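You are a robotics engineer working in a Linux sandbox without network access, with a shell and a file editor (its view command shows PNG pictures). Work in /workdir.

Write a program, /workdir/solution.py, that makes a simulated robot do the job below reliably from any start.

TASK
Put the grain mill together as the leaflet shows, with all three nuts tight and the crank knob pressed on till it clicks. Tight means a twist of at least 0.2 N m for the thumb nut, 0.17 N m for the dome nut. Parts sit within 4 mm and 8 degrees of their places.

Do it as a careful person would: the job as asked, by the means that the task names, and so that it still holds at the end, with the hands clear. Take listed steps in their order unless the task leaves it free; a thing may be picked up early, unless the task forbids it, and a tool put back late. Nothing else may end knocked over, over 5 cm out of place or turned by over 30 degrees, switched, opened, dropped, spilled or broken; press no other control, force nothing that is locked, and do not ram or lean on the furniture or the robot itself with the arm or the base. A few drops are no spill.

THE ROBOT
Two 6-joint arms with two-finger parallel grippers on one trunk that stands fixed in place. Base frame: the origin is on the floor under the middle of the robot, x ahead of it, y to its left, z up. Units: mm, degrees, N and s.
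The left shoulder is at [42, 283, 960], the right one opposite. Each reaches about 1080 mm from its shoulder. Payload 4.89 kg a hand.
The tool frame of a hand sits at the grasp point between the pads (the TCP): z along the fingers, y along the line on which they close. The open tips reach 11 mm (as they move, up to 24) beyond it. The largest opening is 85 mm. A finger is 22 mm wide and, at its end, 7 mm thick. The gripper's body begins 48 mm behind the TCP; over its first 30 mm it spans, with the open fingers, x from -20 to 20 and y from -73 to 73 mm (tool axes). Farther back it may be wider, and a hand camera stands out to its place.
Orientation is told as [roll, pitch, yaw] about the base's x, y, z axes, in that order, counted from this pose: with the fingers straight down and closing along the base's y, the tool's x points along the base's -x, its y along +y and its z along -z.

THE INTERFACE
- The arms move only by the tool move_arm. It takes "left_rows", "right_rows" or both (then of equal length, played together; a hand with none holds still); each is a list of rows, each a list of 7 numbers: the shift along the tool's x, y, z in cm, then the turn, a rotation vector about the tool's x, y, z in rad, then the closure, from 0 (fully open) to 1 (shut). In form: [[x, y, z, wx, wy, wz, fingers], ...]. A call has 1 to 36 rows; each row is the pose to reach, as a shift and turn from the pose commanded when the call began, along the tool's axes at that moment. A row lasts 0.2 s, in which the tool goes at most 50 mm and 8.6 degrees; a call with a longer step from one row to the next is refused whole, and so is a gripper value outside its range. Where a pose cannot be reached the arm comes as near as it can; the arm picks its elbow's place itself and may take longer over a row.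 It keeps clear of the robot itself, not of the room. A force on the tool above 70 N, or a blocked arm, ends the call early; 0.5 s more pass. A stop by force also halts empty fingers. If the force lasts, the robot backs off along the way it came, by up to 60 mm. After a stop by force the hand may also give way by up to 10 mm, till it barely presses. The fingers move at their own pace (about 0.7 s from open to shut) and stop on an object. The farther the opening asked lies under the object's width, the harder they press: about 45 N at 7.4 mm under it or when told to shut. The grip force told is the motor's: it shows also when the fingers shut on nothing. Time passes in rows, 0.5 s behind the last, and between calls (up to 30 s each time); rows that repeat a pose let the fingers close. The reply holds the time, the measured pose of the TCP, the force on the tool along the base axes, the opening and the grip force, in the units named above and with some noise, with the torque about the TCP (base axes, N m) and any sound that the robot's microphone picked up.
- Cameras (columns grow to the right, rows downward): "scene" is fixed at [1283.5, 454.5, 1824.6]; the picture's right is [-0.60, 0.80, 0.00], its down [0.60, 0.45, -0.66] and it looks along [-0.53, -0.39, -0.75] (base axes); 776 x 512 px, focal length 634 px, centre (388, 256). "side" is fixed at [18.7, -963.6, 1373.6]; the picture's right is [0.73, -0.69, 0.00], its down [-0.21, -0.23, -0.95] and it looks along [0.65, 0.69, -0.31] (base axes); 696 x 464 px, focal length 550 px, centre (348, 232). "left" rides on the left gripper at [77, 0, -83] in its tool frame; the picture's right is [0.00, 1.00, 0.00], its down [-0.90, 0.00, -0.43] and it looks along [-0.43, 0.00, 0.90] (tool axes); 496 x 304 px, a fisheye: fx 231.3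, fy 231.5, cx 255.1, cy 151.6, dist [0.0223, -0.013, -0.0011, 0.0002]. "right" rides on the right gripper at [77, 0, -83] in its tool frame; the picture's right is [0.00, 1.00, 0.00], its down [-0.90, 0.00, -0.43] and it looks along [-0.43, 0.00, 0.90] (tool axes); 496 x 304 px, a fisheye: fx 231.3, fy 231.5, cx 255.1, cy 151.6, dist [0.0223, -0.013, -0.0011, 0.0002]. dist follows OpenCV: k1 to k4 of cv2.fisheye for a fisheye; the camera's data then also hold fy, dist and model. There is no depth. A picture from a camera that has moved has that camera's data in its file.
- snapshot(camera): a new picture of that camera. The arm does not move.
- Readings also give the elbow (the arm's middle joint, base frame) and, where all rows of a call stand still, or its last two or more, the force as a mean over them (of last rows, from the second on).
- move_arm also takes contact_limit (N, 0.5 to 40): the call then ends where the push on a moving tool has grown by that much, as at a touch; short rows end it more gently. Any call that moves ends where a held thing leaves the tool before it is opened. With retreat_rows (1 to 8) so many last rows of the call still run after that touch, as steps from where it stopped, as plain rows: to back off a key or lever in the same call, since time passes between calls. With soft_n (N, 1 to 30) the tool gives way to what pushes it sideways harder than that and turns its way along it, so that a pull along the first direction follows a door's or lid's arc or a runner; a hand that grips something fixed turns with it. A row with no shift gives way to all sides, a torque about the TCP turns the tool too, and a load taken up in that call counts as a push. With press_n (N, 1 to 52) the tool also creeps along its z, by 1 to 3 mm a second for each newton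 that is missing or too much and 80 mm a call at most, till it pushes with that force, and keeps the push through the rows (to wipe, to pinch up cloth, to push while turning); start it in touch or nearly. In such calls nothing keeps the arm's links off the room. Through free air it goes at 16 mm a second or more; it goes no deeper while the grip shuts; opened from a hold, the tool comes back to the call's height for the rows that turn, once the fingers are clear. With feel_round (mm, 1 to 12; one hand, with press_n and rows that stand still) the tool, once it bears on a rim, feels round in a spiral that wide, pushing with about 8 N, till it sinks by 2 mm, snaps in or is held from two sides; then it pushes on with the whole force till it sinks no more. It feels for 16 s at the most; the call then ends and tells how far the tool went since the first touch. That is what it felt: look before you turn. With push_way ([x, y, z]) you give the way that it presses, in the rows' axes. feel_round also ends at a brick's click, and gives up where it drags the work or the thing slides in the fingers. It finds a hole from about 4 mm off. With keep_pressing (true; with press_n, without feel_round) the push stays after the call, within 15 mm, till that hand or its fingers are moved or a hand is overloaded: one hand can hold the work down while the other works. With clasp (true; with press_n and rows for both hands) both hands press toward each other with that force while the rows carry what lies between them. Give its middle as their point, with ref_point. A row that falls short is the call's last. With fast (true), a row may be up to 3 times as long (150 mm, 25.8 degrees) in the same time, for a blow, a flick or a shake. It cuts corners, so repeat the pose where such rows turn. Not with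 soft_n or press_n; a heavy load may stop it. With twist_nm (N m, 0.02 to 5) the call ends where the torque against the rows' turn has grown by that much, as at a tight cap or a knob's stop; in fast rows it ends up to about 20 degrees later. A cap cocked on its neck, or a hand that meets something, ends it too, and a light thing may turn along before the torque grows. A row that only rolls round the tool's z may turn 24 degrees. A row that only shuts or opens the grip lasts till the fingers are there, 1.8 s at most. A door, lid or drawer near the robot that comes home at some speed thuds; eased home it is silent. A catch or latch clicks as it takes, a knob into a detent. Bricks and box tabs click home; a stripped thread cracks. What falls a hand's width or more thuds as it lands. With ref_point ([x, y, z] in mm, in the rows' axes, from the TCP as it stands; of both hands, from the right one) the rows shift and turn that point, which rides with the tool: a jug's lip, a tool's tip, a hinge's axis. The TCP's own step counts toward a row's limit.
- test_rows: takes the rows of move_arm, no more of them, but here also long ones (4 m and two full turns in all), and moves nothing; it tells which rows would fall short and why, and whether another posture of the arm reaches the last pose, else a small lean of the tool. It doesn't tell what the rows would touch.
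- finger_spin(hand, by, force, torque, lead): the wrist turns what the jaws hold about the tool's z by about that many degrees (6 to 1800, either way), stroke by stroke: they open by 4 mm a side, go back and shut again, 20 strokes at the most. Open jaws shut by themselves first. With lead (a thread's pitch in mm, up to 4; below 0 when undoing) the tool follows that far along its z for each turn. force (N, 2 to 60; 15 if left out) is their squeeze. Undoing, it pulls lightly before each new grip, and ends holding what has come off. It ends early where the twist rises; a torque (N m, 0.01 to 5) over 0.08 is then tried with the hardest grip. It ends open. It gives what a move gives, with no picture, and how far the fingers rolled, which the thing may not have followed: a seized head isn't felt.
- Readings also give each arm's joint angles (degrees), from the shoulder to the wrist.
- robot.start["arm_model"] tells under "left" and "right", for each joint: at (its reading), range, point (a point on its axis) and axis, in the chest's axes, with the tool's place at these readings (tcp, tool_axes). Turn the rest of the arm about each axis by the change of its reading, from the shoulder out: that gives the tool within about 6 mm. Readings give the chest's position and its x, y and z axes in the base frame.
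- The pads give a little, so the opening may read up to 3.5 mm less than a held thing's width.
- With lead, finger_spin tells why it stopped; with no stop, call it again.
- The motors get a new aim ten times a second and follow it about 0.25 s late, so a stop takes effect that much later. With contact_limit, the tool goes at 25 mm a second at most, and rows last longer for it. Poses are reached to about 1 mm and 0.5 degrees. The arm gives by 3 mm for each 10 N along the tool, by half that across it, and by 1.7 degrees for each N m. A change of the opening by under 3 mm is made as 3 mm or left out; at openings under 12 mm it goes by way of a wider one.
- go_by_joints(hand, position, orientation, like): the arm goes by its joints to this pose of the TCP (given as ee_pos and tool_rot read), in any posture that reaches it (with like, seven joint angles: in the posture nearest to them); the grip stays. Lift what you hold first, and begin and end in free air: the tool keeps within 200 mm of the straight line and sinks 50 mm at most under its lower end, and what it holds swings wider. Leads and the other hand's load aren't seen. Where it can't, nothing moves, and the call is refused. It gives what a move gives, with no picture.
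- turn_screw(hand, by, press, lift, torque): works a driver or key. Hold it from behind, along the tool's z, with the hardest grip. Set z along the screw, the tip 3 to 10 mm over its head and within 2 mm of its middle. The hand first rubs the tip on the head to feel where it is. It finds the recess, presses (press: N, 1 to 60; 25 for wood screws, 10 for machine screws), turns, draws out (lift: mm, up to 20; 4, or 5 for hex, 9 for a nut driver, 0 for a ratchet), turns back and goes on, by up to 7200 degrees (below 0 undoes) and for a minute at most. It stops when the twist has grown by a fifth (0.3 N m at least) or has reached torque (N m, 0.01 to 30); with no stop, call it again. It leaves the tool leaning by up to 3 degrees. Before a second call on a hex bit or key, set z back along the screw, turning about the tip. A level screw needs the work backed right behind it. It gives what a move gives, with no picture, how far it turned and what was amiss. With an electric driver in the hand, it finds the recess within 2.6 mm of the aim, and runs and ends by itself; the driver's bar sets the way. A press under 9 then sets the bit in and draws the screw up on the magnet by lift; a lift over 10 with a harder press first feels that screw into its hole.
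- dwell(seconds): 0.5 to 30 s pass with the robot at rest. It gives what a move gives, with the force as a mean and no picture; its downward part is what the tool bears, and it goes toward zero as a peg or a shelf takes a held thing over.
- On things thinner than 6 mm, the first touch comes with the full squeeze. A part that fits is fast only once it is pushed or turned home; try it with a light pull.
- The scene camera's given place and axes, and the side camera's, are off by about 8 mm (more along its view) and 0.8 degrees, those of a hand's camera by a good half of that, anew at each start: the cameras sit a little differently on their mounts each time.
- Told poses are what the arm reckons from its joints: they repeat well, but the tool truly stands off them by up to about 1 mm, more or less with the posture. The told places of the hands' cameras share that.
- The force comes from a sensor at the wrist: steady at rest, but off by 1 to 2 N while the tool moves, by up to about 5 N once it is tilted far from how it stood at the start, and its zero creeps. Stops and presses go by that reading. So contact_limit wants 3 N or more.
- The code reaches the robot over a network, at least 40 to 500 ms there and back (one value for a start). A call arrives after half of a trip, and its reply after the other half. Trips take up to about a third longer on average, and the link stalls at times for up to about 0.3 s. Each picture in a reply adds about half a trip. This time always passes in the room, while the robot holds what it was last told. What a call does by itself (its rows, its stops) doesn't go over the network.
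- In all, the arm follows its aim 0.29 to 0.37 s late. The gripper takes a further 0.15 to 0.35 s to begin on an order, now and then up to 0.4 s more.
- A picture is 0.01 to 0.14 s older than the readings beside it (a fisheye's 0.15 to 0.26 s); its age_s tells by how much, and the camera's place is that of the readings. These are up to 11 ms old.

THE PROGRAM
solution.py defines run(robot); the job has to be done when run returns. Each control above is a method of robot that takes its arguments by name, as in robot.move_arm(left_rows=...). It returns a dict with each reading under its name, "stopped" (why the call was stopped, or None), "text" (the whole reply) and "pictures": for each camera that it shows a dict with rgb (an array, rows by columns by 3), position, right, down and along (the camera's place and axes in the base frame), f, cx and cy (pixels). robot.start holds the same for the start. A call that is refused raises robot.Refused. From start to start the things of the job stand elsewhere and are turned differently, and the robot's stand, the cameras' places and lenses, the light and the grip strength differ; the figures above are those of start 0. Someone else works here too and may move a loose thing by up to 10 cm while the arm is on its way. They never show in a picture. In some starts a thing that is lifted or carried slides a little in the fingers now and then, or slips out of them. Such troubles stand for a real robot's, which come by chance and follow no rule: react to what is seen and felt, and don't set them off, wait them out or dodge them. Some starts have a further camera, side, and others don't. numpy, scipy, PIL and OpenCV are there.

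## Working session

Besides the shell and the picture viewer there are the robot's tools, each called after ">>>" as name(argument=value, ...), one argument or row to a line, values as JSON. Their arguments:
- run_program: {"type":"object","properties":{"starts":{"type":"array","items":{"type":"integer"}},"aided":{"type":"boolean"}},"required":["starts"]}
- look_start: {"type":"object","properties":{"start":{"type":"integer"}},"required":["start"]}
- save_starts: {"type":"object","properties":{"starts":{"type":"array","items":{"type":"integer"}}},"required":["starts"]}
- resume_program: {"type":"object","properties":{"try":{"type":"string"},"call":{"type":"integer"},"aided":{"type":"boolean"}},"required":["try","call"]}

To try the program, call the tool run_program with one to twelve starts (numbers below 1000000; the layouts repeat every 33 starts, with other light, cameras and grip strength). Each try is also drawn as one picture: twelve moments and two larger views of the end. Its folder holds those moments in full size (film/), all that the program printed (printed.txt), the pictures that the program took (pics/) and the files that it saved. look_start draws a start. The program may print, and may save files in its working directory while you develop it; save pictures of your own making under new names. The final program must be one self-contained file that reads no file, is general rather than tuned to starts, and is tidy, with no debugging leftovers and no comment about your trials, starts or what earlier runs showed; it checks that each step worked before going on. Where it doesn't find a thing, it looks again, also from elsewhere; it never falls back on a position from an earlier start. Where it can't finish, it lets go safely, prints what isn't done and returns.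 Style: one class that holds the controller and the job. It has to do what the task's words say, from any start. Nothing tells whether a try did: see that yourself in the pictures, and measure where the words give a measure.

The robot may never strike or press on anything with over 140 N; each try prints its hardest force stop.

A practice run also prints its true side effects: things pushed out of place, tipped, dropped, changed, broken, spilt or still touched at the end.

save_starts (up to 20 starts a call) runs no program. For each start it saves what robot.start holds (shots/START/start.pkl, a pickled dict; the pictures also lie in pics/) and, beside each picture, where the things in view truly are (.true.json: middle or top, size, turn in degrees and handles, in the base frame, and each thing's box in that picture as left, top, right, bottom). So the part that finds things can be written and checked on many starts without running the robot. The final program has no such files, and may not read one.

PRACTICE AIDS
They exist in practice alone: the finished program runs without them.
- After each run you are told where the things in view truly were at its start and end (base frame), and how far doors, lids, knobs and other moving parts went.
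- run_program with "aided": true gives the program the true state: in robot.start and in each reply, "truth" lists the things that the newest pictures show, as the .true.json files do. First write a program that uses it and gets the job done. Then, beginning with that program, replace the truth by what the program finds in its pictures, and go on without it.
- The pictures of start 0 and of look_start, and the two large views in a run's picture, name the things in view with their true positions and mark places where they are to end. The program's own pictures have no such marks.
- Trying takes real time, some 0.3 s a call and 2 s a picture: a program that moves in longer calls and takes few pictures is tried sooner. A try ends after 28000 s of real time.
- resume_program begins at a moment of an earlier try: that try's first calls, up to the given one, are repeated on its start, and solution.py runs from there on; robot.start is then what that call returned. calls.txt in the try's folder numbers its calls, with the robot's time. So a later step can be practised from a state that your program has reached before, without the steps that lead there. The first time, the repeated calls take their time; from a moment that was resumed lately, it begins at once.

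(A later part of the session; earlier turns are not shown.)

```bash
cd /workdir/src; cat h_job.py x_dev.py y_full.py
```

```text
    # ------------------------------------------------------------ nuts

    def upright_hand(self, point):
        return max(SIDE, key=lambda hand: reach_margin(hand, (point + 50 * UP, DOWN)))

    def wrist(self, hand):
        return arm_posture(hand, self.aim[hand]).roll

    def hover_over(self, hand, part, opening, roll):
        """Brings an upright hand over a round part of the mill; gives the middle of the part's foot."""
        self.closure[hand] = closure_for(opening)
        self.travel({hand: upright(hand, part.pose[0] + (part.kind.height + 15) * UP, part.kind.width, roll)}, rest=3)
        views = [self.look(hand)]
        self.measure_mill(views)
        return np.append(self.measure(part, views, FIRM).pose[0][:2], part.pose[0][2])

    def come_onto(self, hand, nut, roll=-155):
        """Sets the open fingers round a nut."""
        foot = self.hover_over(hand, nut, nut.kind.width + 9, roll)
        grip = upright(hand, foot + 4 * UP, nut.kind.width, roll)
        self.glide({hand: (np.append(grip[0][:2], self.aim[hand][0][2]), grip[1])}, 10)
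        self.glide({hand: grip}, 4, contact_limit=8)
        if self.miss(hand, grip) > 4:
            raise Trouble(f"the fingers did not get round the {nut.name}")

    def stroke(self, hand, nut, angle, step, twist):
        """Takes a new grip on a nut and turns it; tells whether the twist was reached."""
        wide = closure_for(nut.kind.width + 9)
        back = -155 - self.wrist(hand)
        rows = [[0, 0, 0, 0, 0, np.radians(each), wide] for each in np.linspace(0, back, int(abs(back) / 23) + 2)]
        self.closure[hand] = 1.0
        self.command("move_arm", **{hand + "_rows": rows + [rows[-1], rows[-1][:6] + [1.0]]})
        self.track_aim(hand)
        if abs(self.opening(hand) - nut.kind.width) > 3.5:
            raise Trouble(f"the {nut.name} is not between the fingers")
        return "torque" in (self.roll(hand, angle, step, THREADS[nut.name].pitch, twist_nm=twist) or "")

    def run_down(self, hand, nut):
        """Spins a nut down its thread till it bears."""
        thread, turned = THREADS[nut.name], 0
        full = 360 * (nut.seat[0][2] - thread.home) / thread.pitch
        for _ in range(int(full / 315) + 4):
            bears = self.stroke(hand, nut, 315, 22, 0.16)
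            turned += self.wrist(hand) + 155
            if bears and turned > 0.8 * full:
                break
        self.seat(nut, placed(*nut.seat[0][:2], thread.home))

    def touch_top(self, hand, top, opening):
        """Brings the fingertips from straight above onto a point; tells how high over it they touch."""
        self.set_jaws([hand], opening)
        self.glide({hand: (top + (tip_reach(opening) + 7) * UP, self.aim[hand][1])}, 10)
        if not self.shift(hand, -13 * UP, 1.3, contact_limit=4):
            raise Trouble("the fingertips touched nothing")
        return self.pose(hand)[0][2] - tip_reach(opening) - top[2]

    def press_tight(self, hand, nut):
        """Turns a nut with the fingertips pressing on its top; tells whether its twist was reached."""
        thread = THREADS[nut.name]
        top = np.append(self.aim[hand][0][:2], nut.pose[0][2] + thread.bearing)
        self.set_jaws([hand], nut.kind.width + 9)
        for _ in range(4):
            self.glide({hand: (top + 38 * UP, self.aim[hand][1])}, 8)
            self.roll(hand, -120 - self.wrist(hand), 22)
            self.touch_top(hand, top, thread.opening)
            self.press(hand, 50, 6, keep_pressing=True)
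            stopped = self.roll(hand, 140, 4, press_n=50, twist_nm=thread.twist)
            self.shift(hand, 20 * UP, 6)
            self.track_aim(hand)
            if "torque" in (stopped or ""):
                return True
        return False

    def tighten(self, hand, nut):
        """Twists a nut tight: by its sides, and from above where the grip slips first."""
        twist = THREADS[nut.name].twist
        if not any(self.stroke(hand, nut, 260, 8, twist) for _ in range(2)) and not self.press_tight(hand, nut):
            self.undone.append(f"the {nut.name} may not be tight")

    def screw_on(self, name, tighten):
        """Runs a thumb nut down, if it is not down yet, and tightens it if that is asked."""
        nut = self.parts[name]
        hand = self.upright_hand(nut.pose[0])
        self.park(OTHER[hand])
        self.come_onto(hand, nut)
        if nut.seat[0][2] > THREADS[name].home + 1:
            self.run_down(hand, nut)
        if tighten:
            self.tighten(hand, nut)
        self.let_go(hand)

    def block_crank(self, hand):
        """Puts shut fingers into the crank's way, so that the spindle cannot turn along; gives where it will rest."""
        bearings = SIDE[hand] * 110 + np.arange(-45.0, 46, 5)
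        matrices = rot_z(bearings) @ rot_y(45) @ rot_z(180) @ DOWN
        poses = self.body.pose[0] + apply(rot_z(bearings), vec(84, 0, 212)) - tip_reach(0) * matrices[:, :, 2], matrices
        free = abs(wrap(bearings - yaw_of(self.parts["crank"].pose[1]))) > 30
        score = self.rate(hand, poses, (0,), self.blocks(), 40, free) - abs(bearings - SIDE[hand] * 110) / 30
        if score.max() == -np.inf:
            raise Trouble("the crank cannot be held")
        self.closure[hand] = 1.0
        self.travel({hand: (poses[0][score.argmax()], matrices[score.argmax()])})
        return bearings[score.argmax()] + 17

    def find_crank(self):
        crank, nut = self.parts["crank"], self.parts["dome nut"]
        views = self.inspect(self.nearest_hand(nut.pose[0]), [nut.pose[0]] * 2, 190, without=["dome nut"])
        self.measure_mill(views)
        self.measure_spin(crank, views, range(0, 360, 6))

    def screw_on_dome_nut(self):
        nut, crank = self.parts["dome nut"], self.parts["crank"]
        hand = self.upright_hand(nut.pose[0])
        self.find_crank()
        self.park(hand)
        rest = self.block_crank(OTHER[hand])
        self.come_onto(hand, nut)
        self.run_down(hand, nut)
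        self.tighten(hand, nut)
        self.let_go(hand)
        self.seat(crank, placed(*crank.seat[0], rest - yaw_of(self.body.pose[1])))
        self.park(OTHER[hand])
        self.find_crank()

    # ------------------------------------------------------------ crank, knob and tray

    def press_knob(self):
        """Presses the knob onto its pin till it clicks."""
        knob = self.parts["knob"]
        hand = self.upright_hand(knob.pose[0])
        self.park(OTHER[hand])
        top = self.hover_over(hand, knob, 40, 0) + knob.kind.height * UP
        height = self.touch_top(hand, top, 0)
        clicked = False
        for force in (28, 42):
            if not clicked:
                self.press(hand, force, 10)
                clicked = "heard" in self.state["text"]
        self.shift(hand, 25 * UP, 8)
        self.track_aim(hand)
        if not clicked and min(height, self.touch_top(hand, top, 0)) > -1.3:
            raise Trouble("the knob did not click")
        self.seat(knob, compose(self.parts["crank"].seat, placed(PIN, 0, 8)))
        self.closure[hand] = closure_for(40)

    def set_crank(self):
        """Turns the crank by its nut till it points as the leaflet shows."""
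        crank, nut, knob = (self.parts[name] for name in ("crank", "dome nut", "knob"))
        for _ in range(4):
            off = yaw_of(crank.seat[1])
            if abs(off) < 3:
                return
            hand = self.upright_hand(nut.pose[0])
            self.park(OTHER[hand])
            self.come_onto(hand, nut, -off / 2)
            self.set_jaws([hand], 0)
            self.roll(hand, off, 8)
            self.let_go(hand)
            self.seat(crank, placed(*crank.seat[0]))
            knob.seat = knob.pose = None
            self.shift(hand, 50 * UP)
            self.find_crank()
            self.seat(knob, compose(crank.seat, placed(PIN, 0, 8)))
        self.undone.append("the crank does not point as in the leaflet")

    def slide_tray_in(self):
        """Takes the tray by a wall and slides it into the body as far as the fingers allow."""
        step, tray = STEPS["tray"], self.parts["tray"]
        hand = self.pick(step)

        def move(across, depth, up, pace, **options):
            """Goes to a place in the body's frame; tells how far in the tray is there."""
            self.glide({hand: self.holding_at(hand, compose(self.body.pose, placed(across, depth, 11.4 + up)))}, pace, **options)
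            return seen_from(self.body.pose, self.held_pose(hand)[0])[1]

        for _ in range(3):
            views = []
            for height in (70, 11.4):
                self.travel({hand: self.holding_at(hand, compose(self.body.pose, placed(0, -166, height)))}, rest=3)
                views.append(self.look(hand))
                self.measure_mill(views)
            for across, up in ((0, 0), (0, 1.2), (0, -1.2), (2, 0), (-2, 0), (2, 1.5), (-2, 1.5), (2, -1.5), (-2, -1.5)):
                move(across, -158, up, 10)
                if move(across, -138, up, 1.5, contact_limit=5) < -142:
                    continue
                if any(move(across, step.seat[0][1], up, 3, contact_limit=limit) > -92 for limit in (6, 6, 8)):
                    self.release(hand)
                    self.seat(tray, placed(0, seen_from(self.body.pose, tray.pose[0])[1], 10))
                    return
            move(0, -166, 0, 8)
        raise Trouble("the tray does not go into the body")

    def push_tray_home(self):
        """Pushes the tray in by its knob with shut fingertips."""
        tray, inward = self.parts["tray"], self.body.pose[1][:, 1]
        matrices = np.array([self.body.pose[1] @ rot_z(-90) @ rot_y(45) @ rot_z(spin) @ DOWN for spin in (0, 180)])
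        poses = point_of(tray.pose, (0, -100, 13)) - tip_reach(0) * matrices[:, :, 2], matrices
        scores = {hand: self.rate(hand, poses, (0,), self.blocks(), 40) - np.linalg.norm(self.aim[hand][0] - poses[0][0]) / 200
                  for hand in SIDE}
        hand = max(SIDE, key=lambda hand: scores[hand].max())
        self.park(OTHER[hand])
        self.travel({hand: raised(self.aim[hand], 0)})
        self.closure[hand] = 1.0
        start = poses[0][scores[hand].argmax()], matrices[scores[hand].argmax()]
        self.travel({hand: start})
        way = 15.7 + TRAY_HOME[0][1] - tray.seat[0][1]
        for length, pace in ((way - 8, 4), (way + 6, 1.3)):
            self.glide({hand: (start[0] + length * inward, start[1])}, pace, contact_limit=6)
        short = way - (self.pose(hand)[0] - start[0]) @ inward
        self.shift(hand, -25 * inward, 10)
        self.seat(tray, compose(TRAY_HOME, placed(y=-short * (short > 3))))
        self.closure[hand] = closure_for(40)
        if short > 3:
            raise Trouble("the tray is not home")

    # ------------------------------------------------------------ the job

    def attempt(self, action, *arguments):
        """Does a piece of the job, starting it afresh when something goes wrong."""
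        for left in (3, 2, 1, 0):
            try:
                if self.mill_lost:
                    self.find_mill_again()
                return action(*arguments)
            except (Trouble, self.robot.Refused) as trouble:
                print(trouble)
                self.come_clear()
                if not left:
                    raise Trouble(str(trouble)) from trouble

    def come_clear(self):
        for hand in SIDE:
            for _ in range(2):
                try:
                    self.let_go(hand)
                    self.park(hand)
                    break
                except (Trouble, self.robot.Refused) as trouble:
                    print(trouble)

    def mount_part(self, name):
        """Puts a part in, unless it is in already, and checks that it sits."""
        part = self.parts[name]
        if part.seat is None:
            self.put_in(name)
        if name == "crank":
            self.seat(part, (part.seat[0], rot_z(yaw_of(part.seat[1])) @ rot_y(6)))
        views = self.check_seat(part)
        if name == "runner stone":
            self.measure_spin(part, views, range(0, 90, 9), (vec(0, 0, 22), 9))

    def mount_thumb_nut(self, name, tighten):
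        if self.parts[name].seat is None:
            self.mount_part(name)
        self.screw_on(name, tighten)
        self.check_seat(self.parts[name])

    def mount_dome_nut(self):
        if self.parts["dome nut"].seat is None:
            self.mount_part("dome nut")
        self.screw_on_dome_nut()
        self.check_seat(self.parts["dome nut"])

    def mount_knob(self):
        self.mount_part("knob")
        self.press_knob()

    def mount_tray(self):
        if self.parts["tray"].seat is None:
            self.slide_tray_in()
        self.push_tray_home()
        self.check_seat(self.parts["tray"])

    def pieces(self):
        """The job in the leaflet's order: what each piece does, and how."""
        def mount(*names):
            return [(f"fit the {name}", self.mount_part, name) for name in names]

        return [("find the parts", self.take_stock), ("find the body's opening", self.find_front),
                ("set the body right", self.site_mill),
                *mount("bed stone", "spring", "runner stone", "spindle", "feed cone", "casing", "hopper", "bridge"),
                ("run the first thumb nut down", self.mount_thumb_nut, "first thumb nut", False),
                ("tighten the second thumb nut", self.mount_thumb_nut, "second thumb nut", True),
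                ("tighten the first thumb nut", self.mount_thumb_nut, "first thumb nut", True),
                *mount("bushing", "collar", "crank"),
                ("tighten the dome nut", self.mount_dome_nut), ("press the knob on", self.mount_knob),
                ("set the crank", self.set_crank), ("slide the tray in", self.mount_tray)]

    def run(self):
        pieces = self.pieces()
        try:
            while pieces:
                self.attempt(*pieces[0][1:])
                pieces.pop(0)
        except Trouble:
            self.undone += [piece[0] for piece in pieces]
        self.come_clear()
        print("Not done: " + "; ".join(self.undone) if self.undone else "The mill is put together.")


# ======================= DEV ONLY =======================
import pickle, time, os, traceback
TRUTH_NAMES = {'mill body':'body','mill spring':'spring','mill spindle':'spindle','stone casing':'casing','grain hopper':'hopper','mill bridge':'bridge','bronze bushing':'bushing','nylon collar':'collar','mill crank':'crank','flour tray':'tray','crank knob':'knob'}
def r1(v,d=1): return np.round(np.asarray(v,float),d).tolist()
class Dev(MillJob):
    calls=0; out=None; trace=[]; metas=[]; seen={}; piece=0; saved=0; depth=0
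    def note(self,*a):
        if Dev.out is None: Dev.out=open('log.txt','w')
        print(f"#{self.calls} t{self.state['time_s']:.0f}",*a,file=Dev.out,flush=True)
    def command(self, control, **a):
        try:
            return super().command(control, **a)
        except self.robot.Refused as e:
            self.note('REFUSED',e); raise
        finally:
            self.calls+=1; s=self.state
            self.trace.append((self.calls,control,a,{k:v for k,v in s.items() if k not in('pictures','truth')}))
            hs=[h for h in SIDE if h+'_rows' in a]; opts={k:v for k,v in a.items() if 'rows' not in k and k!='push_way'}
            ex=self.extra()
            if opts or s['stopped'] or ex:
                for h in hs:
                    where=seen_from(self.body.pose,self.held_pose(h)[0] if self.held[h] else self.pose(h)[0]) if self.body.pose else self.pose(h)[0]
                    self.note('    ',h[0],opts,r1(where),'F',r1(s[h+'_force']),'Mz',s[h+'_moment'][2],'op',s[h+'_opening'],s[h+'_grasp_force'],'q',round(s[h+'_joint angles'][-1]),(s['stopped'] or '').split(';')[0].replace('stopped in row','STOP').replace(' hand): the force on the tool changed by as much as was asked',')')[:90],ex)
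    def extra(self):
        return ' | '.join(l for l in self.state['text'].split('\n') if l.strip() and not any(l.startswith(k) for k in('time','left','right','chest','stopped')))[:200]
    def truth(self, r):
        out={}
        for t in r['truth'] if isinstance(r['truth'],list) else r['truth']['things']:
            n=TRUTH_NAMES.get(t['name'],t['name'])
            if n=='thumb nut': n='second thumb nut' if 'first thumb nut' in out else 'first thumb nut'
            out[n]=t
        return out
    def snapshot(self, hand):
        r=self.robot.snapshot(camera=hand); self.calls+=1; picture=r['pictures'][hand]
        v=new_view(picture, compose(told_eye(picture), inverse(self.told_mount[hand])), self.opening(hand))
        T=self.truth(r) if r.get('truth') else {}; self.seen.update(T); v.call=self.calls; h=self.held[hand]
        self.metas.append(dict(call=self.calls,hand=hand,lens=v.lens,tool=v.tool,opening=v.opening,truth=T,mount=self.mount.get(hand),piece=self.piece,
                               held=h and (h.part.name,h.pose),poses={n:(p.pose,p.seat) for n,p in self.parts.items()}))
        return v
    def err(self,name,pose):
        ts=[t for n,t in self.seen.items() if PART_KINDS.get(n)==PART_KINDS[name]]
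        if not ts or pose is None: return ''
        c=point_of(pose,self.parts[name].shape.centre); t=min(ts,key=lambda t:np.linalg.norm(vec(*t['centre'])-c))
        return f"err {r1(c-t['centre'])} tilt {slant(pose[1]):.0f}/{t['tilt']} yaw {yaw_of(pose[1]):.0f}/{t['yaw']:.0f}"
    def gauge(self, hold, sights):
        old=hold.pose; super().gauge(hold,sights)
        self.note('  gauge',r1(hold.pose[0]-old[0]),r1(turn_of(hold.pose[1]@old[1].T)),f'{hold.score:.2f}',self.err(hold.part.name,compose(sights[0][0].tool,hold.pose)))
    def confirm(self, part, hand):
        ok=super().confirm(part,hand)
        self.note(' confirm',part.name,ok,len(part.views),f'{match_score(part.shape,part.pose,sights_of(part.views)):.2f}',self.err(part.name,part.pose)); return ok
    def hunt(self, part, last, attempt):
        super().hunt(part,last,attempt); self.note(' HUNT',part.name,attempt,self.err(part.name,part.pose))
    def reach_for(self, step):
        p=super().reach_for(step)
        self.note(' plan',p.hand,f'{p.score:.1f} cost {p.grip.cost:.1f} play {p.play} tilt {slant(compose(p.start,p.grip.pose)[1]@DOWN):.0f} drop {p.grip.drop}',self.err(step.name,self.parts[step.name].pose)); return p
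    def measure(self, part, views, slack, focus=None, spread=3, start=None):
        f=super().measure(part,views,slack,focus,spread,start)
        if start is None and spread==3:
            d=compose(inverse(part.pose),f.pose); self.note('  meas',part.name,'focus' if focus else '',len(views),f'{f.score:.2f}',r1(d[0]),r1(turn_of(d[1])),self.err(part.name,f.pose))
        return f
    def measure_spin(self, part, *a):
        super().measure_spin(part,*a); self.note(' spin',part.name,round(yaw_of(part.seat[1]),1),self.err(part.name,part.pose))
    def take_stock(self):
        super().take_stock()
        for n,p in self.parts.items(): self.note(' stock',n,p.pose is not None and r1(p.pose[0],0),self.err(n,p.pose))
    def come_clear(self):
        self.note('!!!! CLEAR',traceback.format_exc(limit=0).strip()[-150:]); super().come_clear()
    def attempt(self, action, *a):
        self.note('==',self.piece,action.__name__,*a,f'cpu {time.process_time():.0f}')
        super().attempt(action,*a); self.piece+=1; self.save()
    def save(self):
        d={k:v for k,v in self.__dict__.items() if k not in('robot','state','parts','body','held')}
        d['poses']={n:(p.pose,p.seat) for n,p in self.parts.items()}
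        pickle.dump(d,open(f'state_{self.piece}.pkl','wb')); self.note('   saved',self.piece,'at call',self.calls)
    def load(self, run, piece):
        import glob
        d=pickle.load(open(glob.glob(f'/workdir/runs/{run}*')[0]+f'/state_{piece}.pkl','rb'))
        for n,(pose,seat) in d.pop('poses').items(): self.parts[n].pose,self.parts[n].seat=pose,seat
        self.__dict__.update(d); self.skip=piece
    skip=0; until=99
    def pieces(self): return super().pieces()[self.skip:self.until]
    def dump(self):
        pickle.dump(self.metas,open('metas.pkl','wb')); pickle.dump(self.trace,open('trace.pkl','wb'))
def run(robot):
    j=Dev(robot)
    try: j.run()
    finally: j.dump()
```

```bash
cd /workdir; ls; cat mock.py; cat mall.sh; cat why.py; cat mk.sh
```

```text
base.py
boards0.pkl
boards1.pkl
cal006.pkl
cal007.pkl
calib.py
cam.py
cams0.pkl
cols.pkl
cols.py
ds.py
dv.py
exp1.py
exp2.py
exp3.py
exp4.py
found0.pkl
found1.pkl
mall.sh
mk.sh
mkviews.py
mock.py
mont.py
o0.txt
o1.txt
pics
runs
shots
solution.py
src
src_bak1
start0
t.py
tab.py
tc.py
tr.py
truth0.pkl
ts.py
tune.py
v.png
v1.png
vf.py
views
vw.py
why.py
import pickle,sys,time,traceback
import solution as S
from solution import *
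F={**pickle.load(open('found0.pkl','rb')),**pickle.load(open('found1.pkl','rb'))}
T0=pickle.load(open('truth0.pkl','rb'))
start0=pickle.load(open('shots/0/start.pkl','rb'))
S.fit=lambda shape,pose,*a,**k: pose
S.edge_score=lambda *a: .5
S.paint_score=lambda *a: .5
S.refit=lambda look,pose,*a,**k: Record(pose=pose,score=.5)
S.print=lambda *a:0
class Refused(Exception): pass
class Robot:
    Refused=Refused
    def __init__(s):
        s.start=dict(start0); s.P={h:(vec(*start0[h+'_ee_pos']),DOWN) for h in SIDE}; s.op={h:85.3 for h in SIDE}; s.t=0; s.n=0; s.worst={}; s.turned=0
    def move_arm(s,**a):
        j=s.job; stopped=None; s.n+=1; text=''
        for h in SIDE:
            rows=a.get(h+'_rows')
            if rows is None: continue
            rows=np.array(rows,float); assert 1<=len(rows)<=36,len(rows)
            poses=compose(s.P[h],(rows[:,:3]*10,turn(np.degrees(rows[:,3:6]))))
            allp=np.vstack([s.P[h][0],poses[0]]); allm=np.concatenate([[s.P[h][1]],poses[1]])
            st=turn_of(np.swapaxes(allm[:-1],1,2)@allm[1:]); pure=abs(st[:,:2]).max(1)<.01
            if np.linalg.norm(np.diff(allp,axis=0),axis=1).max()>50 or (np.linalg.norm(st,axis=1)>np.where(pure,24,8.6)).any(): raise Refused('long row '+traceback.extract_stack()[-4].name)
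            where=next(f.name for f in traceback.extract_stack()[::-1] if f.name not in('move_arm','command','play','glide','shift','travel','settle','park','inspect','<genexpr>'))
            m=reach_margin(h,poses).min()
            if m<-4: s.worst[f'reach:{where}:{j.what}']=round(m)
            if j.body.pose is not None and where not in('descend','pick','come_onto','stroke','roll','touch_top','set_jaws','press','carry_mill','move','push_tray_home','aim_at_seat'):
                c,r=hand_balls(h,poses,j.tool_balls(h)); g=gaps(j.blocks(),c,r).min(1)
                if g.min()<min(0,g[0]-1,g[-1]-1): s.worst[f'hit:{where}:{j.what}']=round(g.min())
            s.P[h]=(poses[0][-1],poses[1][-1]); n=len(rows)
            if where=='touch_top' and 'contact_limit' in a: stopped='force'; s.P[h]=raised(s.P[h],6)
            if 'twist_nm' in a:
                s.turned+=1
                if a['twist_nm']<.2 and s.turned>6 or 'press_n' in a: stopped='torque'; s.turned=0
            if 'press_n' in a: text='heard: snap'
            want=85.3*(1-rows[-1,6])
            if rows[-1,6]<1 or where=='touch_top': s.op[h]=want
            elif where=='stroke': s.op[h]=25
            elif where=='set_jaws':
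                up=traceback.extract_stack()[-4].name; s.op[h]={'pick':s.width,'carry_mill':8,'set_crank':24}.get(up,0)
            elif not j.held[h] and where not in('roll','carry_mill'): s.op[h]=0
        s.t+=n*.2+1
        r=dict(start0,stopped=stopped,text=text,time_s=s.t)
        for h in SIDE:
            r[h+'_ee_pos']=s.P[h][0].tolist(); r[h+'_tool_rot']=Rotation.from_matrix(s.P[h][1]@DOWN).as_euler('xyz',degrees=True).tolist(); r[h+'_opening']=s.op[h]
        return r
    width=0
class Mock(MillJob):
    what=''; pics=0
    def take_stock(s):
        f=F[s.st]; s.mount={h:EYE for h in SIDE}; s.plans=[]
        for n,p in f.items():
            if n in s.parts: s.parts[n].pose=p
            else: s.fixtures[n]=p
        t=[x for x in T0[s.st%33] if x['name']=='mill body'][0]; s.body.pose=(f['body'][0],rot_z(t['yaw']))
        for n,p in s.parts.items():
            if p.pose is None: p.pose=(f['small board'][0]+[-60,-150,0],np.eye(3)); s.plans.append('missing '+n)
        s.parts['spindle'].pose=s.keyed(s.parts['spindle'],s.parts['spindle'].pose)
    def look(s,h): s.pics+=1; s.robot.t+=.7; return Record(eye=compose(s.pose(h),EYE))
    def confirm(s,part,hand):
        part.views=s.inspect(hand,[point_of(part.pose,part.shape.centre)]*2,125+.8*part.shape.size,part.views,without=[part.name])
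        if len(part.views)<2: s.robot.worst['views:'+part.name]=len(part.views)
        return True
    def look_at(s,part,*a,**k):
        v=super().look_at(part,*a,**k)
        if len(v)<2: s.robot.worst['seatviews:'+part.name]=len(v)
        return v
    def measure_spin(s,part,*a): s.seat(part,placed(*part.seat[0],yaw_of(part.seat[1])))
    def reach_for(s,step):
        p=super().reach_for(step); s.robot.width=s.parts[step.name].kind.width
        if p.score<-9: s.plans.append(f"{step.name[:7]}:{p.hand[0]}{p.score:.0f}/t{slant(compose(p.start,p.grip.pose)[1]@DOWN):.0f}")
        return p
    def descend(s,hand,goal,gates,lowest):
        return super().descend(hand,goal,gates,s.held[hand].drop)
    def carry_mill(s,goal):
        s.plans.append(f'MOVE{r1(goal[0][:2]-s.body.pose[0][:2],0)}{wrap(yaw_of(goal[1])-yaw_of(s.body.pose[1])):.0f}'); super().carry_mill(goal)
    def attempt(s,action,*a):
        s.what=(a[0] if a else action.__name__)
        try: action(*a)
        except (Trouble,Refused) as e:
            s.plans.append(f'!!{s.what}: {e} @'+'>'.join(f.name for f in traceback.extract_tb(e.__traceback__)[2:-1]))
            pickle.dump({k:v for k,v in s.__dict__.items() if k!='robot'},open(f'/tmp/fail_{s.st%33}_{s.what[:5]}.pkl','wb'))
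            if 'no room' in str(e) and s.what in STEPS:
                part=s.parts[s.what]; seat=compose(inverse(s.body.pose),s.seat_of(STEPS[s.what])); s.seat(part,seat)
            else: raise Trouble('x')
S.darkness=lambda view,pose: .3 if abs(wrap(yaw_of(pose[1])-yaw_of(J.body.pose[1])))<5 else 1
for st in [] if __name__!='__main__' else eval(sys.argv[1]) if len(sys.argv)>1 else sorted(F):
    if st not in F: continue
    r=Robot(); J=j=Mock(r); r.job=j; j.st=st; t=time.process_time()
    try: j.run()
    except Exception: traceback.print_exc(limit=-3)
    print(st%33,f'cpu{time.process_time()-t:.0f} t{r.t:.0f} n{r.n} p{j.pics}',*j.plans,r.worst,flush=True)
export OMP_NUM_THREADS=1; rm -f /tmp/fail_*; (python3 mock.py 'range(33,66,2)' > o0.txt 2>&1 &  python3 mock.py 'range(34,66,2)' > o1.txt 2>&1; wait); cat o0.txt o1.txt | sort -n
from mock import *
import glob
def load(f):
    j=Mock.__new__(Mock); j.__dict__.update(pickle.load(open(f,'rb'))); return j
def plan_map(j,name,size=130,sc=1.6):
    p=j.parts[name]; c=point_of(p.pose,p.shape.centre); n=int(2*size*sc); g=np.linspace(size,-size,n)
    P=np.stack([*np.meshgrid(c[0]+g,c[1]+g,indexing='ij'),np.zeros((n,n))],-1).reshape(-1,3)
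    B=j.blocks(); B=B[block_offsets(B,c)[0]<200]; a,_=block_offsets(B,P); H=np.where(a<0,B[:,-1]-COUNTER,0).max(1).reshape(n,n)
    im=cv2.applyColorMap((np.sqrt(np.clip(H,0,100)/100)*255).astype(np.uint8),cv2.COLORMAP_TURBO)
    cv2.circle(im,(n//2,n//2),3,(255,255,255),-1); cv2.putText(im,f'{j.st%33} {name} t{slant(p.pose[1]):.0f} {r1(c,0)}',(4,14),0,.45,(255,255,255)); return im
def why(j,name):
    part=j.parts[name]; kind=part.kind; step=STEPS[name]; blocks=j.blocks(without=[name])
    pose=levelled(part.pose) if kind.round else part.pose
    poses=[pose,compose(pose,(kind.height*UP,DOWN))] if kind.reversible else [pose]
    starts,goals=spun(poses,kind.spins),spun([j.seat_of(step)],kind.fits); out=[]
    for grip,hand in product(kind.grips,SIDE):
        takes,puts=compose(starts,grip.pose),compose(raised(goals,grip.drop),grip.pose)
        ok=(abs(takes[1][:,2,1])<.27)&(slant(takes[1]@DOWN)<70); r=[]
        for P,op,rise,al in((takes,(kind.width,kind.width+8),60,ok),(puts,(kind.width,kind.width+8),step.gates.max()+10,True)):
            reach=np.minimum(reach_margin(hand,P),reach_margin(hand,raised(P,rise))); room=j.room(hand,P,op,blocks)
            v=np.where(al,np.minimum(reach/3+2,room),-99); k=v.argmax(); r.append((round(float(v[k]),1),round(reach[k]),round(float(room[k]),1)))
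        out.append((min(r[0][0],r[1][0]),hand[0],round(float(slant(grip.pose[1]@DOWN))),r))
    out.sort(key=lambda o:-o[0]); print(j.st%33,name,'tilt',round(slant(pose[1])),*out[:2])
if __name__=='__main__':
    ims=[]
    for f in sorted(glob.glob('/tmp/fail_*.pkl')):
        j=load(f)
        if 'no room' in j.plans[-1]:
            name=j.plans[-1].split('grip the ')[1].split(' @')[0]; why(j,name); ims.append(plan_map(j,name,110,1.3))
    while len(ims)%5: ims.append(ims[0]*0)
    cv2.imwrite('v.png',np.vstack([np.hstack(ims[k:k+5]) for k in range(0,len(ims),5)]))
#!/bin/bash
cd /workdir/src && cat a_geom.py b_parts.py $(ls c_*.py d_*.py 2>/dev/null) e_motion.py $(ls f_*.py g_*.py h_*.py 2>/dev/null) x_dev.py ${1:-y_full.py} > ../solution.py && cd .. && python3 -c "import solution"
```

```bash
cd /workdir/src; cat c_see.py c_shape.py
```

```text
# ---------------------------------------------------------------- the hand cameras
# A camera's frame has x to the picture's right, y down and z along its view.

EYE = (vec(77, 0, -83), turn((0, -25.46, 0)) @ rot_z(90))
SIGHT = vec(-0.37, 0, 0.929)
PAD_STRIP = vec(11, 46.7, -26.5)
SURVEY_HEIGHT = COUNTER + 250
WORK_PLACE = np.array([[580.0, -220], [830, 180]])
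SURVEY = [{"right": (620, -330, 0), "left": (640, 130, 0)}, {"right": (720, -330, -60), "left": (720, 160, -60)},
          {"right": (770, -210, 0), "left": (780, 330, 0)}, {"right": (690, -190, 60), "left": (690, 360, 60)},
          {"right": (620, -90, 0), "left": (620, 470, 0)}, {"right": (710, -30, -60), "left": (720, 560, -60)}]


def told_eye(picture):
    axes = np.column_stack([picture["right"], picture["down"], picture["along"]])
    return vec(*picture["position"]), Rotation.from_matrix(axes).as_matrix()


def new_view(picture, tool, opening):
    lens = Record(focal=vec(picture["f"], picture["fy"]), centre=vec(picture["cx"], picture["cy"]),
                  bend=np.append(picture["dist"][::-1], 1))
    return Record(rgb=np.asarray(picture["rgb"], np.float32), lens=lens, tool=tool, opening=opening)


def seen_from(eye, points):
    return (points - eye[0]) @ eye[1]


def to_pixels(lens, eye, points):
    local = seen_from(eye, points)
    aside = np.hypot(local[..., 0], local[..., 1]) + 1e-9
    angle = np.arctan2(aside, local[..., 2])
    bent = np.where(angle < 1.4, angle * np.polyval(lens.bend, angle ** 2), 9)
    return local[..., :2] * (bent / aside)[..., None] * lens.focal + lens.centre


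def sample(image, pixels, mode=cv2.INTER_LINEAR):
    """The image's values at a table of pixel places; zero outside it."""
    return cv2.remap(image, pixels.astype(np.float32), None, mode)


def blur(image, sigma):
    return cv2.GaussianBlur(image, (0, 0), sigma)


def clear_of(view, mount, balls, margin=1.0):
    """Marks the pixels that are not covered by these balls of the tool frame."""
    mask = np.zeros(view.rgb.shape[:2], np.uint8)
    mask[2:-2, 2:-2] = 1
    balls = balls[seen_from(mount, balls[:, :3])[:, 2] > 25]
    radii = view.lens.focal[0] * (balls[:, 3] + margin) / np.linalg.norm(balls[:, :3] - mount[0], axis=1)
    for centre, radius in zip(to_pixels(view.lens, mount, balls[:, :3]), radii):
        cv2.circle(mask, tuple(np.rint(centre).astype(int).tolist()), int(radius + 1), 0, -1)
    return mask


def half_height(profile, peak, step):
    """Where a ridge of the profile has fallen halfway, on one side of its peak."""
    flank = profile[peak::step][:25]
    middle = (flank[0] + flank[8:].min()) / 2
    k = max(int((flank < middle).argmax()), 1)
    return peak + step * (k - (middle - flank[k]) / max(flank[k - 1] - flank[k], 1e-6))


def pad_marks(views, mount):
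    """Rays to the bright sides of the open pads, each with the tool axis and value it has to meet."""
    grey = np.median([view.rgb.mean(2) for view in views], 0).astype(np.float32)
    strip = np.zeros((160, 45), np.float32)
    strip[15:, 10:35] = 1
    marks = []
    for side in (-1, 1):
        def place(row, column):
            return np.stack([PAD_STRIP[0] + 0 * row, side * (28 + column / 5), row / 5 - 44], -1)

        flat = sample(grey, to_pixels(views[0].lens, mount, place(*np.mgrid[:340, :200])), cv2.INTER_CUBIC)
        match = cv2.matchTemplate(flat[10:, 10:-10], strip, cv2.TM_CCOEFF_NORMED)
        row, column = np.array(np.unravel_index(match.argmax(), match.shape)) + (25, 32)
        for at in (row + 25, row + 110):
            profile = flat[at - 15:at + 15].mean(0)
            middle = (half_height(profile, column, 1) + half_height(profile, column, -1)) / 2
            marks.append((seen_from(mount, place(at, middle)), 1, side * PAD_STRIP[1]))
        end = half_height(flat[:, column - 4:column + 5].mean(1), row + 10, -1)
        marks.append((seen_from(mount, place(end, column)), 2, PAD_STRIP[2]))
    return marks


def speckle_pairs(views, mount, level, reach):
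    """Spots of the counter found in two views each: both views' numbers and both rays."""
    grid = np.stack([*np.mgrid[480.0:1060, -600:900], np.full((580, 1500), level)], -1)
    eyes, plans, pairs = [compose(view.tool, mount) for view in views], [], []
    for view, eye in zip(views, eyes):
        pixels = to_pixels(view.lens, eye, grid)
        flat = sample(np.sqrt(view.rgb.mean(2)), pixels, cv2.INTER_CUBIC)
        clear = sample(clear_of(view, mount, gripper_balls(view.opening), 3), pixels, cv2.INTER_NEAREST)
        clear[np.linalg.norm((grid - eye[0])[..., :2], axis=-1) > 1.3 * (eye[0][2] - level)] = 0
        plans.append((blur(flat, 1) - blur(flat, 4), cv2.erode(clear, np.ones((29, 29))) > 0))
    for i, j in zip(*np.triu_indices(len(views), 1)):
        for u, v in np.argwhere((plans[i][1] & plans[j][1])[32:-32:16, 32:-32:16]) * 16 + 32:
            wide = 12 + reach
            match = cv2.matchTemplate(plans[j][0][u - wide:u + wide + 1, v - wide:v + wide + 1],
                                      plans[i][0][u - 12:u + 13, v - 12:v + 13], cv2.TM_CCOEFF_NORMED)
            k, m = np.unravel_index(match.argmax(), match.shape)
            if match[k, m] < 0.75 or min(k, m) == 0 or max(k, m) == 2 * reach:
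                continue
            before, after = match[[k - 1, k], [m, m - 1]], match[[k + 1, k], [m, m + 1]]
            bend = 2 * match[k, m] - before - after
            if bend.min() > 0.04:
                shift = np.append(vec(k, m) - reach + (after - before) / 2 / bend, 0)
                pairs.append((i, j, seen_from(eyes[i], grid[u, v]), seen_from(eyes[j], grid[u, v] + shift)))
    return pairs


def calibrate(views):
    """Where the camera truly sits on its hand: its own pads and the counter's speckle have to fit."""
    places, axes = np.array([view.tool[0] for view in views]), np.array([view.tool[1] for view in views])

    def mount_of(guess):
        return compose(EYE, (guess[:3], turn(guess[3:6])))

    def errors(guess, marks, pairs, spread):
        position, matrix = mount = mount_of(guess)
        rays = [(matrix @ ray, axis, value) for ray, axis, value in marks]
        pads = [5 * ((position + ray * (PAD_STRIP[0] - position[0]) / ray[0])[axis] - value) for ray, axis, value in rays]
        rest = np.append(pads, guess / [3, 3, 6, 0.45, 0.45, 0.45, 1])
        if not pairs:
            return rest
        hits = []
        for index, rays in ((pairs[0], pairs[2]), (pairs[1], pairs[3])):
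            origins, matrices = compose((places[index], axes[index]), mount)
            rays = apply(matrices, rays)
            hits.append(origins + rays * ((COUNTER + guess[6] - origins[:, 2]) / rays[:, 2])[:, None])
        gap = (hits[0] - hits[1])[:, :2]
        couple = pairs[0] * len(views) + pairs[1]
        weight = np.minimum(1, 25 / np.bincount(couple)[couple]) / (1 + (gap ** 2).sum(1) / spread ** 2)
        return np.append(rest, gap * np.sqrt(weight)[:, None])

    guess = least_squares(errors, np.zeros(7), args=(pad_marks(views, EYE), None, 0)).x
    marks = pad_marks(views, mount_of(guess))
    for reach, spreads in ((9, (4, 2, 1)), (3, (1,))):
        pairs = [np.array(column) for column in zip(*speckle_pairs(views, mount_of(guess), COUNTER + guess[6], reach))]
        for spread in spreads:
            guess = least_squares(errors, guess, args=(marks, pairs, spread), max_nfev=15).x
    return mount_of(guess)


# ---------------------------------------------------------------- how things look
# A shape is made of turned pieces and convex slabs. It is sampled into edge points
# (place, direction, outward side) and skin points (place, outward side) with their paints.

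HERE = (np.zeros(3), np.eye(3))


def turned(paint, *profile, at=(0, 0, 0), tip=(0, 0, 0), lines=()):
    """A solid of revolution; the profile's (r, z) corners run outward, up and back in."""
    return Record(paint=paint, profile=np.array(profile, float), frame=(vec(*at), turn(tip)), lines=lines)


def slab(paint, low, high, corner=0.0, lean=0.0):
    """A box, its upright edges rounded by corner and leaned about y."""
    low, high = vec(*low), vec(*high)
    half, arc = (high - low)[:2] / 2 - corner, np.linspace(0, 90, 4) if corner else [0]
    signs = (1, 1), (-1, 1), (-1, -1), (1, -1)
    outline = np.array([(low + high)[:2] / 2 + half * sign + rot_z(90 * k + angle)[:2, 0] * corner
                        for k, sign in enumerate(signs) for angle in arc])
    outline = outline[np.linalg.norm(outline - np.roll(outline, 1, 0), axis=1) > 0.01]
    sides = unit(np.cross(np.pad(np.roll(outline, -1, 0) - outline, ((0, 0), (0, 1))), UP))
    return Record(paint=paint, profile=None, outline=outline, low=low[2], high=high[2], sharp=not corner,
                  frame=(np.zeros(3), rot_y(lean)), normals=np.vstack([sides, UP, -UP]),
                  offsets=np.append((sides[:, :2] * outline).sum(1), [high[2], -low[2]]))


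def spaced(start, end, step):
    count = max(round(np.linalg.norm(end - start) / step), 1)
    return start + np.outer((np.arange(count) + 0.5) / count, end - start)


def edge_line(start, end, outward, step):
    points = spaced(start, end, step)
    return np.stack(np.broadcast_arrays(points, unit(end - start), unit(outward)), 1)


def edge_ring(radius, height, outward, step, at=(0, 0)):
    spokes = circle(1, 0, max(int(6.3 * radius / step), 8))
    return np.stack([radius * spokes + vec(*at, height), np.cross(UP, spokes), outward[0] * spokes + outward[1] * UP], 1)


def edge_square(half, height, step):
    corners = circle(half * 2 ** 0.5, height, 4) @ rot_z(45)
    return np.vstack([edge_line(corners[k - 1], corners[k], UP, step) for k in range(4)])


def sample_turned(piece, step):
    starts, ends = piece.profile, np.roll(piece.profile, -1, 0)
    normals = unit((ends - starts)[:, ::-1] * [1, -1])
    piece.cones = starts, ends - starts, normals
    edges = [edge_ring(radius, height, (1, 0), step) for radius, height in piece.lines]
    skin, flanks = [], []
    for start, end, before, normal in zip(starts, ends, np.roll(normals, 1, 0), normals):
        if start[0] and before @ normal < 0.8:
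            edges.append(edge_ring(*start, unit(before + normal), step))
        if start[0] or end[0]:
            skin += [edge_ring(*spot, normal, 1.6 * step)[:, ::2] for spot in spaced(start, end, 1.6 * step)]
            flanks += [(*spot, *normal) for spot in spaced(start, end, step) if normal[0] > 0.2]
    piece.flanks = np.array(flanks)
    return np.vstack(edges), np.vstack(skin)


def sample_slab(piece, step):
    edges, skin = [], []
    corners = np.pad(piece.outline, ((0, 0), (0, 1)))
    low, high = piece.low * UP, piece.high * UP
    for start, end, before, normal in zip(corners, np.roll(corners, -1, 0), np.roll(piece.normals[:-2], 1, 0), piece.normals):
        edges += [edge_line(start + low, end + low, normal - UP, step), edge_line(start + high, end + high, normal + UP, step)]
        if piece.sharp:
            edges.append(edge_line(start + low, start + high, before + normal, step))
    first, last = corners.min(0), corners.max(0)
    for row in spaced(first, vec(first[0], last[1], 0), 2 * step):
        end = vec(last[0], row[1], 0)
        skin += [edge_line(row + level, end + level, side, 2 * step)[:, ::2] for level, side in ((high, UP), (low, -UP))]
    return np.vstack(edges), np.vstack(skin)


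def new_shape(step, *pieces, marks=(), centre=None):
    slabs = [piece for piece in pieces if piece.profile is None]

    def buried(points):
        inside = np.zeros(len(points), bool)
        for piece in slabs:
            inside |= (seen_from(piece.frame, points) @ piece.normals.T < piece.offsets).all(-1)
        return inside

    edges, skin, paints = list(marks), [], []
    for piece in pieces:
        lines, spots = (sample_slab if piece.profile is None else sample_turned)(piece, step)
        lines, spots = lines @ piece.frame[1].T, spots @ piece.frame[1].T
        lines[:, 0] += piece.frame[0]
        spots[:, 0] += piece.frame[0]
        spots = spots[~buried(spots[:, 0] + 0.3 * spots[:, 1])]
        if piece.profile is None:
            across = 0.3 * np.cross(lines[:, 1], lines[:, 2])
            lines = lines[~(buried(lines[:, 0] + across) | buried(lines[:, 0] - across))]
        edges.append(lines)
        skin.append(spots)
        piece.rim = lines[:, 0]
        paints += [piece.paint] * len(spots)
    edges, skin = np.vstack(edges), np.vstack(skin)
    cloud = np.vstack([edges[:, 0], skin[:, 0]])
    return Record(edges=edges, skin=skin, paints=np.array(paints), cloud=cloud, pieces=pieces, screens=pieces, focus=None,
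                  centre=vec(*centre) if centre else (cloud.min(0) + cloud.max(0)) / 2, size=np.ptp(cloud, axis=0).max())


def amid(shape, others, focus=None):
    """A shape that others (shape, pose in its frame) partly hide; a focus (point, radius) limits what counts of it."""
    screens = [Record(**{**vars(piece), "frame": compose(pose, piece.frame)}) for other, pose in others for piece in other.pieces]
    return Record(**{**vars(shape), "screens": [*shape.pieces, *screens], "focus": focus})


def hidden(shape, points, eyes):
    """Which points are screened off; a row of points for each eye, all in the shape's frame."""
    covered = np.zeros(points.shape[:2], bool)
    ways = eyes[:, None] - points
    for piece in (piece for piece in shape.screens if piece.profile is None):
        height = seen_from(piece.frame, points) @ piece.normals.T - piece.offsets
        rate = ways @ piece.frame[1] @ piece.normals.T + 1e-9
        covered |= np.where(rate < 0, -height / rate, 0).max(-1) < np.where(rate > 0, -height / rate, 1).min(-1)
    for piece in (piece for piece in shape.screens if piece.profile is not None):
        (x, y, z), (dx, dy, dz) = (np.moveaxis(a, -1, 0)[..., None]
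                                   for a in (seen_from(piece.frame, points), unit(ways) @ piece.frame[1]))
        (r0, z0), (run, rise), (out, up) = (a.T for a in piece.cones)
        level = out * r0 + up * (z0 - z)
        a = out ** 2 * (dx * dx + dy * dy) - (up * dz) ** 2 + 1e-12
        b = out ** 2 * (x * dx + y * dy) + level * up * dz
        root = np.sqrt(np.maximum(b * b - a * (out ** 2 * (x * x + y * y) - level ** 2), 0))
        for far in ((-b - root) / a, (-b + root) / a):
            r, h = np.sqrt((x + far * dx) ** 2 + (y + far * dy) ** 2) - r0, z + far * dz - z0
            along = (r * run + h * rise) / (run ** 2 + rise ** 2)
            covered |= ((far > 0) & (abs(along - 0.5) <= 0.5) & (abs(r * out + h * up) < 0.02)).any(-1)
    return covered


def outline(shape, eyes):
    """Edge and silhouette points for each eye (in the shape's frame): places, directions, whether they show."""
    edges = [np.broadcast_to(shape.edges, (len(eyes),) + shape.edges.shape)]
    real = [np.ones(edges[0].shape[:2], bool)]
    for piece in (piece for piece in shape.pieces if piece.profile is not None):
        x, y, z = seen_from(piece.frame, eyes).T[..., None]
        radius, height, out, up = piece.flanks.T
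        cosine = (radius - up / out * (z - height)) / (np.hypot(x, y) + 1e-6)
        for sign in (-1, 1):
            angle = np.arctan2(y, x) + sign * np.arccos(np.clip(cosine, -1, 1))
            spokes = np.stack([np.cos(angle), np.sin(angle), 0 * angle], -1)
            flank = np.stack([radius[:, None] * spokes + np.outer(height, UP), np.outer(out, UP) - up[:, None] * spokes,
                              out[:, None] * spokes + np.outer(up, UP)], 2) @ piece.frame[1].T
            flank[:, :, 0] += piece.frame[0]
            edges.append(flank)
            real.append(abs(cosine) < 0.95)
    points, directions, outward = np.moveaxis(np.concatenate(edges, 1), 2, 0)
    shown = np.concatenate(real, 1) & (abs((unit(eyes[:, None] - points) * directions).sum(-1)) < 0.96)
    if shape.focus:
        shown &= np.linalg.norm(points - shape.focus[0], axis=-1) < shape.focus[1]
    return points, directions, shown & ~hidden(shape, points + 0.3 * outward, eyes)


def tube(paint, inner, outer, height, **options):
    return turned(paint, (inner, 0), (outer, 0), (outer, height), (inner, height), **options)


def post(x):
    return tube("steel", 0, 4, 122, at=(x, 0, 75))


SHAPES = {
    "body": new_shape(8, slab("wood", (-75, -75, 54), (75, 75, 75)), slab("wood", (-75, -75, 0), (75, 75, 10)),
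                      slab("wood", (-75, -75, 10), (-50, 75, 54)), slab("wood", (50, -75, 10), (75, 75, 54)),
                      slab("wood", (-50, 55, 10), (50, 75, 54)), post(-POST), post(POST),
                      marks=[edge_ring(4.5, 75, (0, 1), 3)]),
    "bed stone": new_shape(4, tube("grey stone", 12.7, 35, 19.8)),
    "spring": new_shape(2, tube("steel", 9, 11.6, 20, lines=[(11.6, z) for z in np.arange(2.3, 18, 2.2)])),
    "runner stone": new_shape(4, tube("pale stone", 0, 35.1, 22), marks=[edge_square(5.25, 22, 2), edge_ring(12, 22, (0, 1), 4)]),
    "spindle": new_shape(4, turned("steel", (0, 0), (5, 0), (5, 163), (3.3, 163), (3.3, 177), (0, 177))),
    "feed cone": new_shape(2, turned("black", (5, 0), (14.8, 0), (14.8, 7), (9.1, 21.8), (5, 21.8))),
    "casing": new_shape(5, tube("wood", 39.8, 50, 50)),
    "hopper": new_shape(5, turned("steel", (20, 0), (39, 0), (39, 7), (50, 7), (50, 11), (26, 11), (54, 40), (54.3, 57),
                                  (51.5, 57), (52, 42), (19.7, 8))),
    "bridge": new_shape(4, slab("red", (-75, -12.9, 0), (75, 12.9, 10), 12.9),
                        marks=[edge_ring(r, 10, (0, 1), 2.5, (x, 0)) for x, r in ((-POST, 4.2), (0, 8), (POST, 4.2))]),
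    "thumb nut": new_shape(2, turned("brass", (4, 0), (7, 0), (7, 4.3), (12.7, 4.3), (12.7, 14.7), (4, 14.7))),
    "bushing": new_shape(2, turned("copper", (5.3, 0), (7.7, 0), (7.7, 9), (11.8, 9), (11.8, 18.7), (5.3, 18.7))),
    "collar": new_shape(2, tube("white", 5, 10.1, 19.7)),
    "crank": new_shape(4, slab("red", (-11, -11, 0), (101, 11, 8), 11), tube("steel", 0, 4, 22, at=(PIN, 0, 8)),
                       marks=[edge_square(3.5, 8, 2)]),
    "dome nut": new_shape(2, turned("steel", (3, 0), (11.8, 0), (11.8, 14), (10.5, 17.3), (7, 19.8), (3, 20.8), (0, 21), (0, 12),
                                    lines=[(11.8, 13.2)])),
    "knob": new_shape(2.5, turned("wood", (4, 0), (10.5, 0), (10.5, 24), (14, 28), (15, 34), (14.5, 40), (11, 47), (0, 47),
                                  (0, 22), (4, 22))),
    "tray": new_shape(7, slab("wood", (-55.5, -56.5, 0), (55.5, -47.5, 46)), slab("wood", (-48, -47.5, 0), (48, 76.8, 4)),
                      slab("wood", (-48, -47.5, 4), (-43, 76.8, 40)), slab("wood", (43, -47.5, 4), (48, 76.8, 40)),
                      slab("wood", (-43, 71.2, 4), (43, 76.8, 40)), slab("wood", (-43, -47.5, 4), (43, -42, 40)),
                      tube("brass", 0, 8, 20, at=(0, -56.5, 23), tip=(90, 0, 0))),
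    "small board": new_shape(12, slab("felt", (-100, -115, 0), (100, 115, 8), 12)),
    "long board": new_shape(14, slab("felt", (-100, -230, 0), (100, 230, 8), 12), slab("wood", (45, -70, 8), (75, -40, 38))),
    "scale": new_shape(10, slab("black", (0, -82, 3), (215, 82, 18), 15), slab("white", (10, -30, 18), (35, 30, 18.5)),
                       centre=(30, 0, 18)),
    "sponge": new_shape(6, slab("brass", (-47, -32, 0), (47, 32, 24), 8), slab("green", (-47, -32, 24), (47, 32, 32), 8)),
    "leaflet": new_shape(14, slab("white", (3, -428, 2), (314, 0, 3), lean=-57), centre=(15, -20, 30)),
}
```

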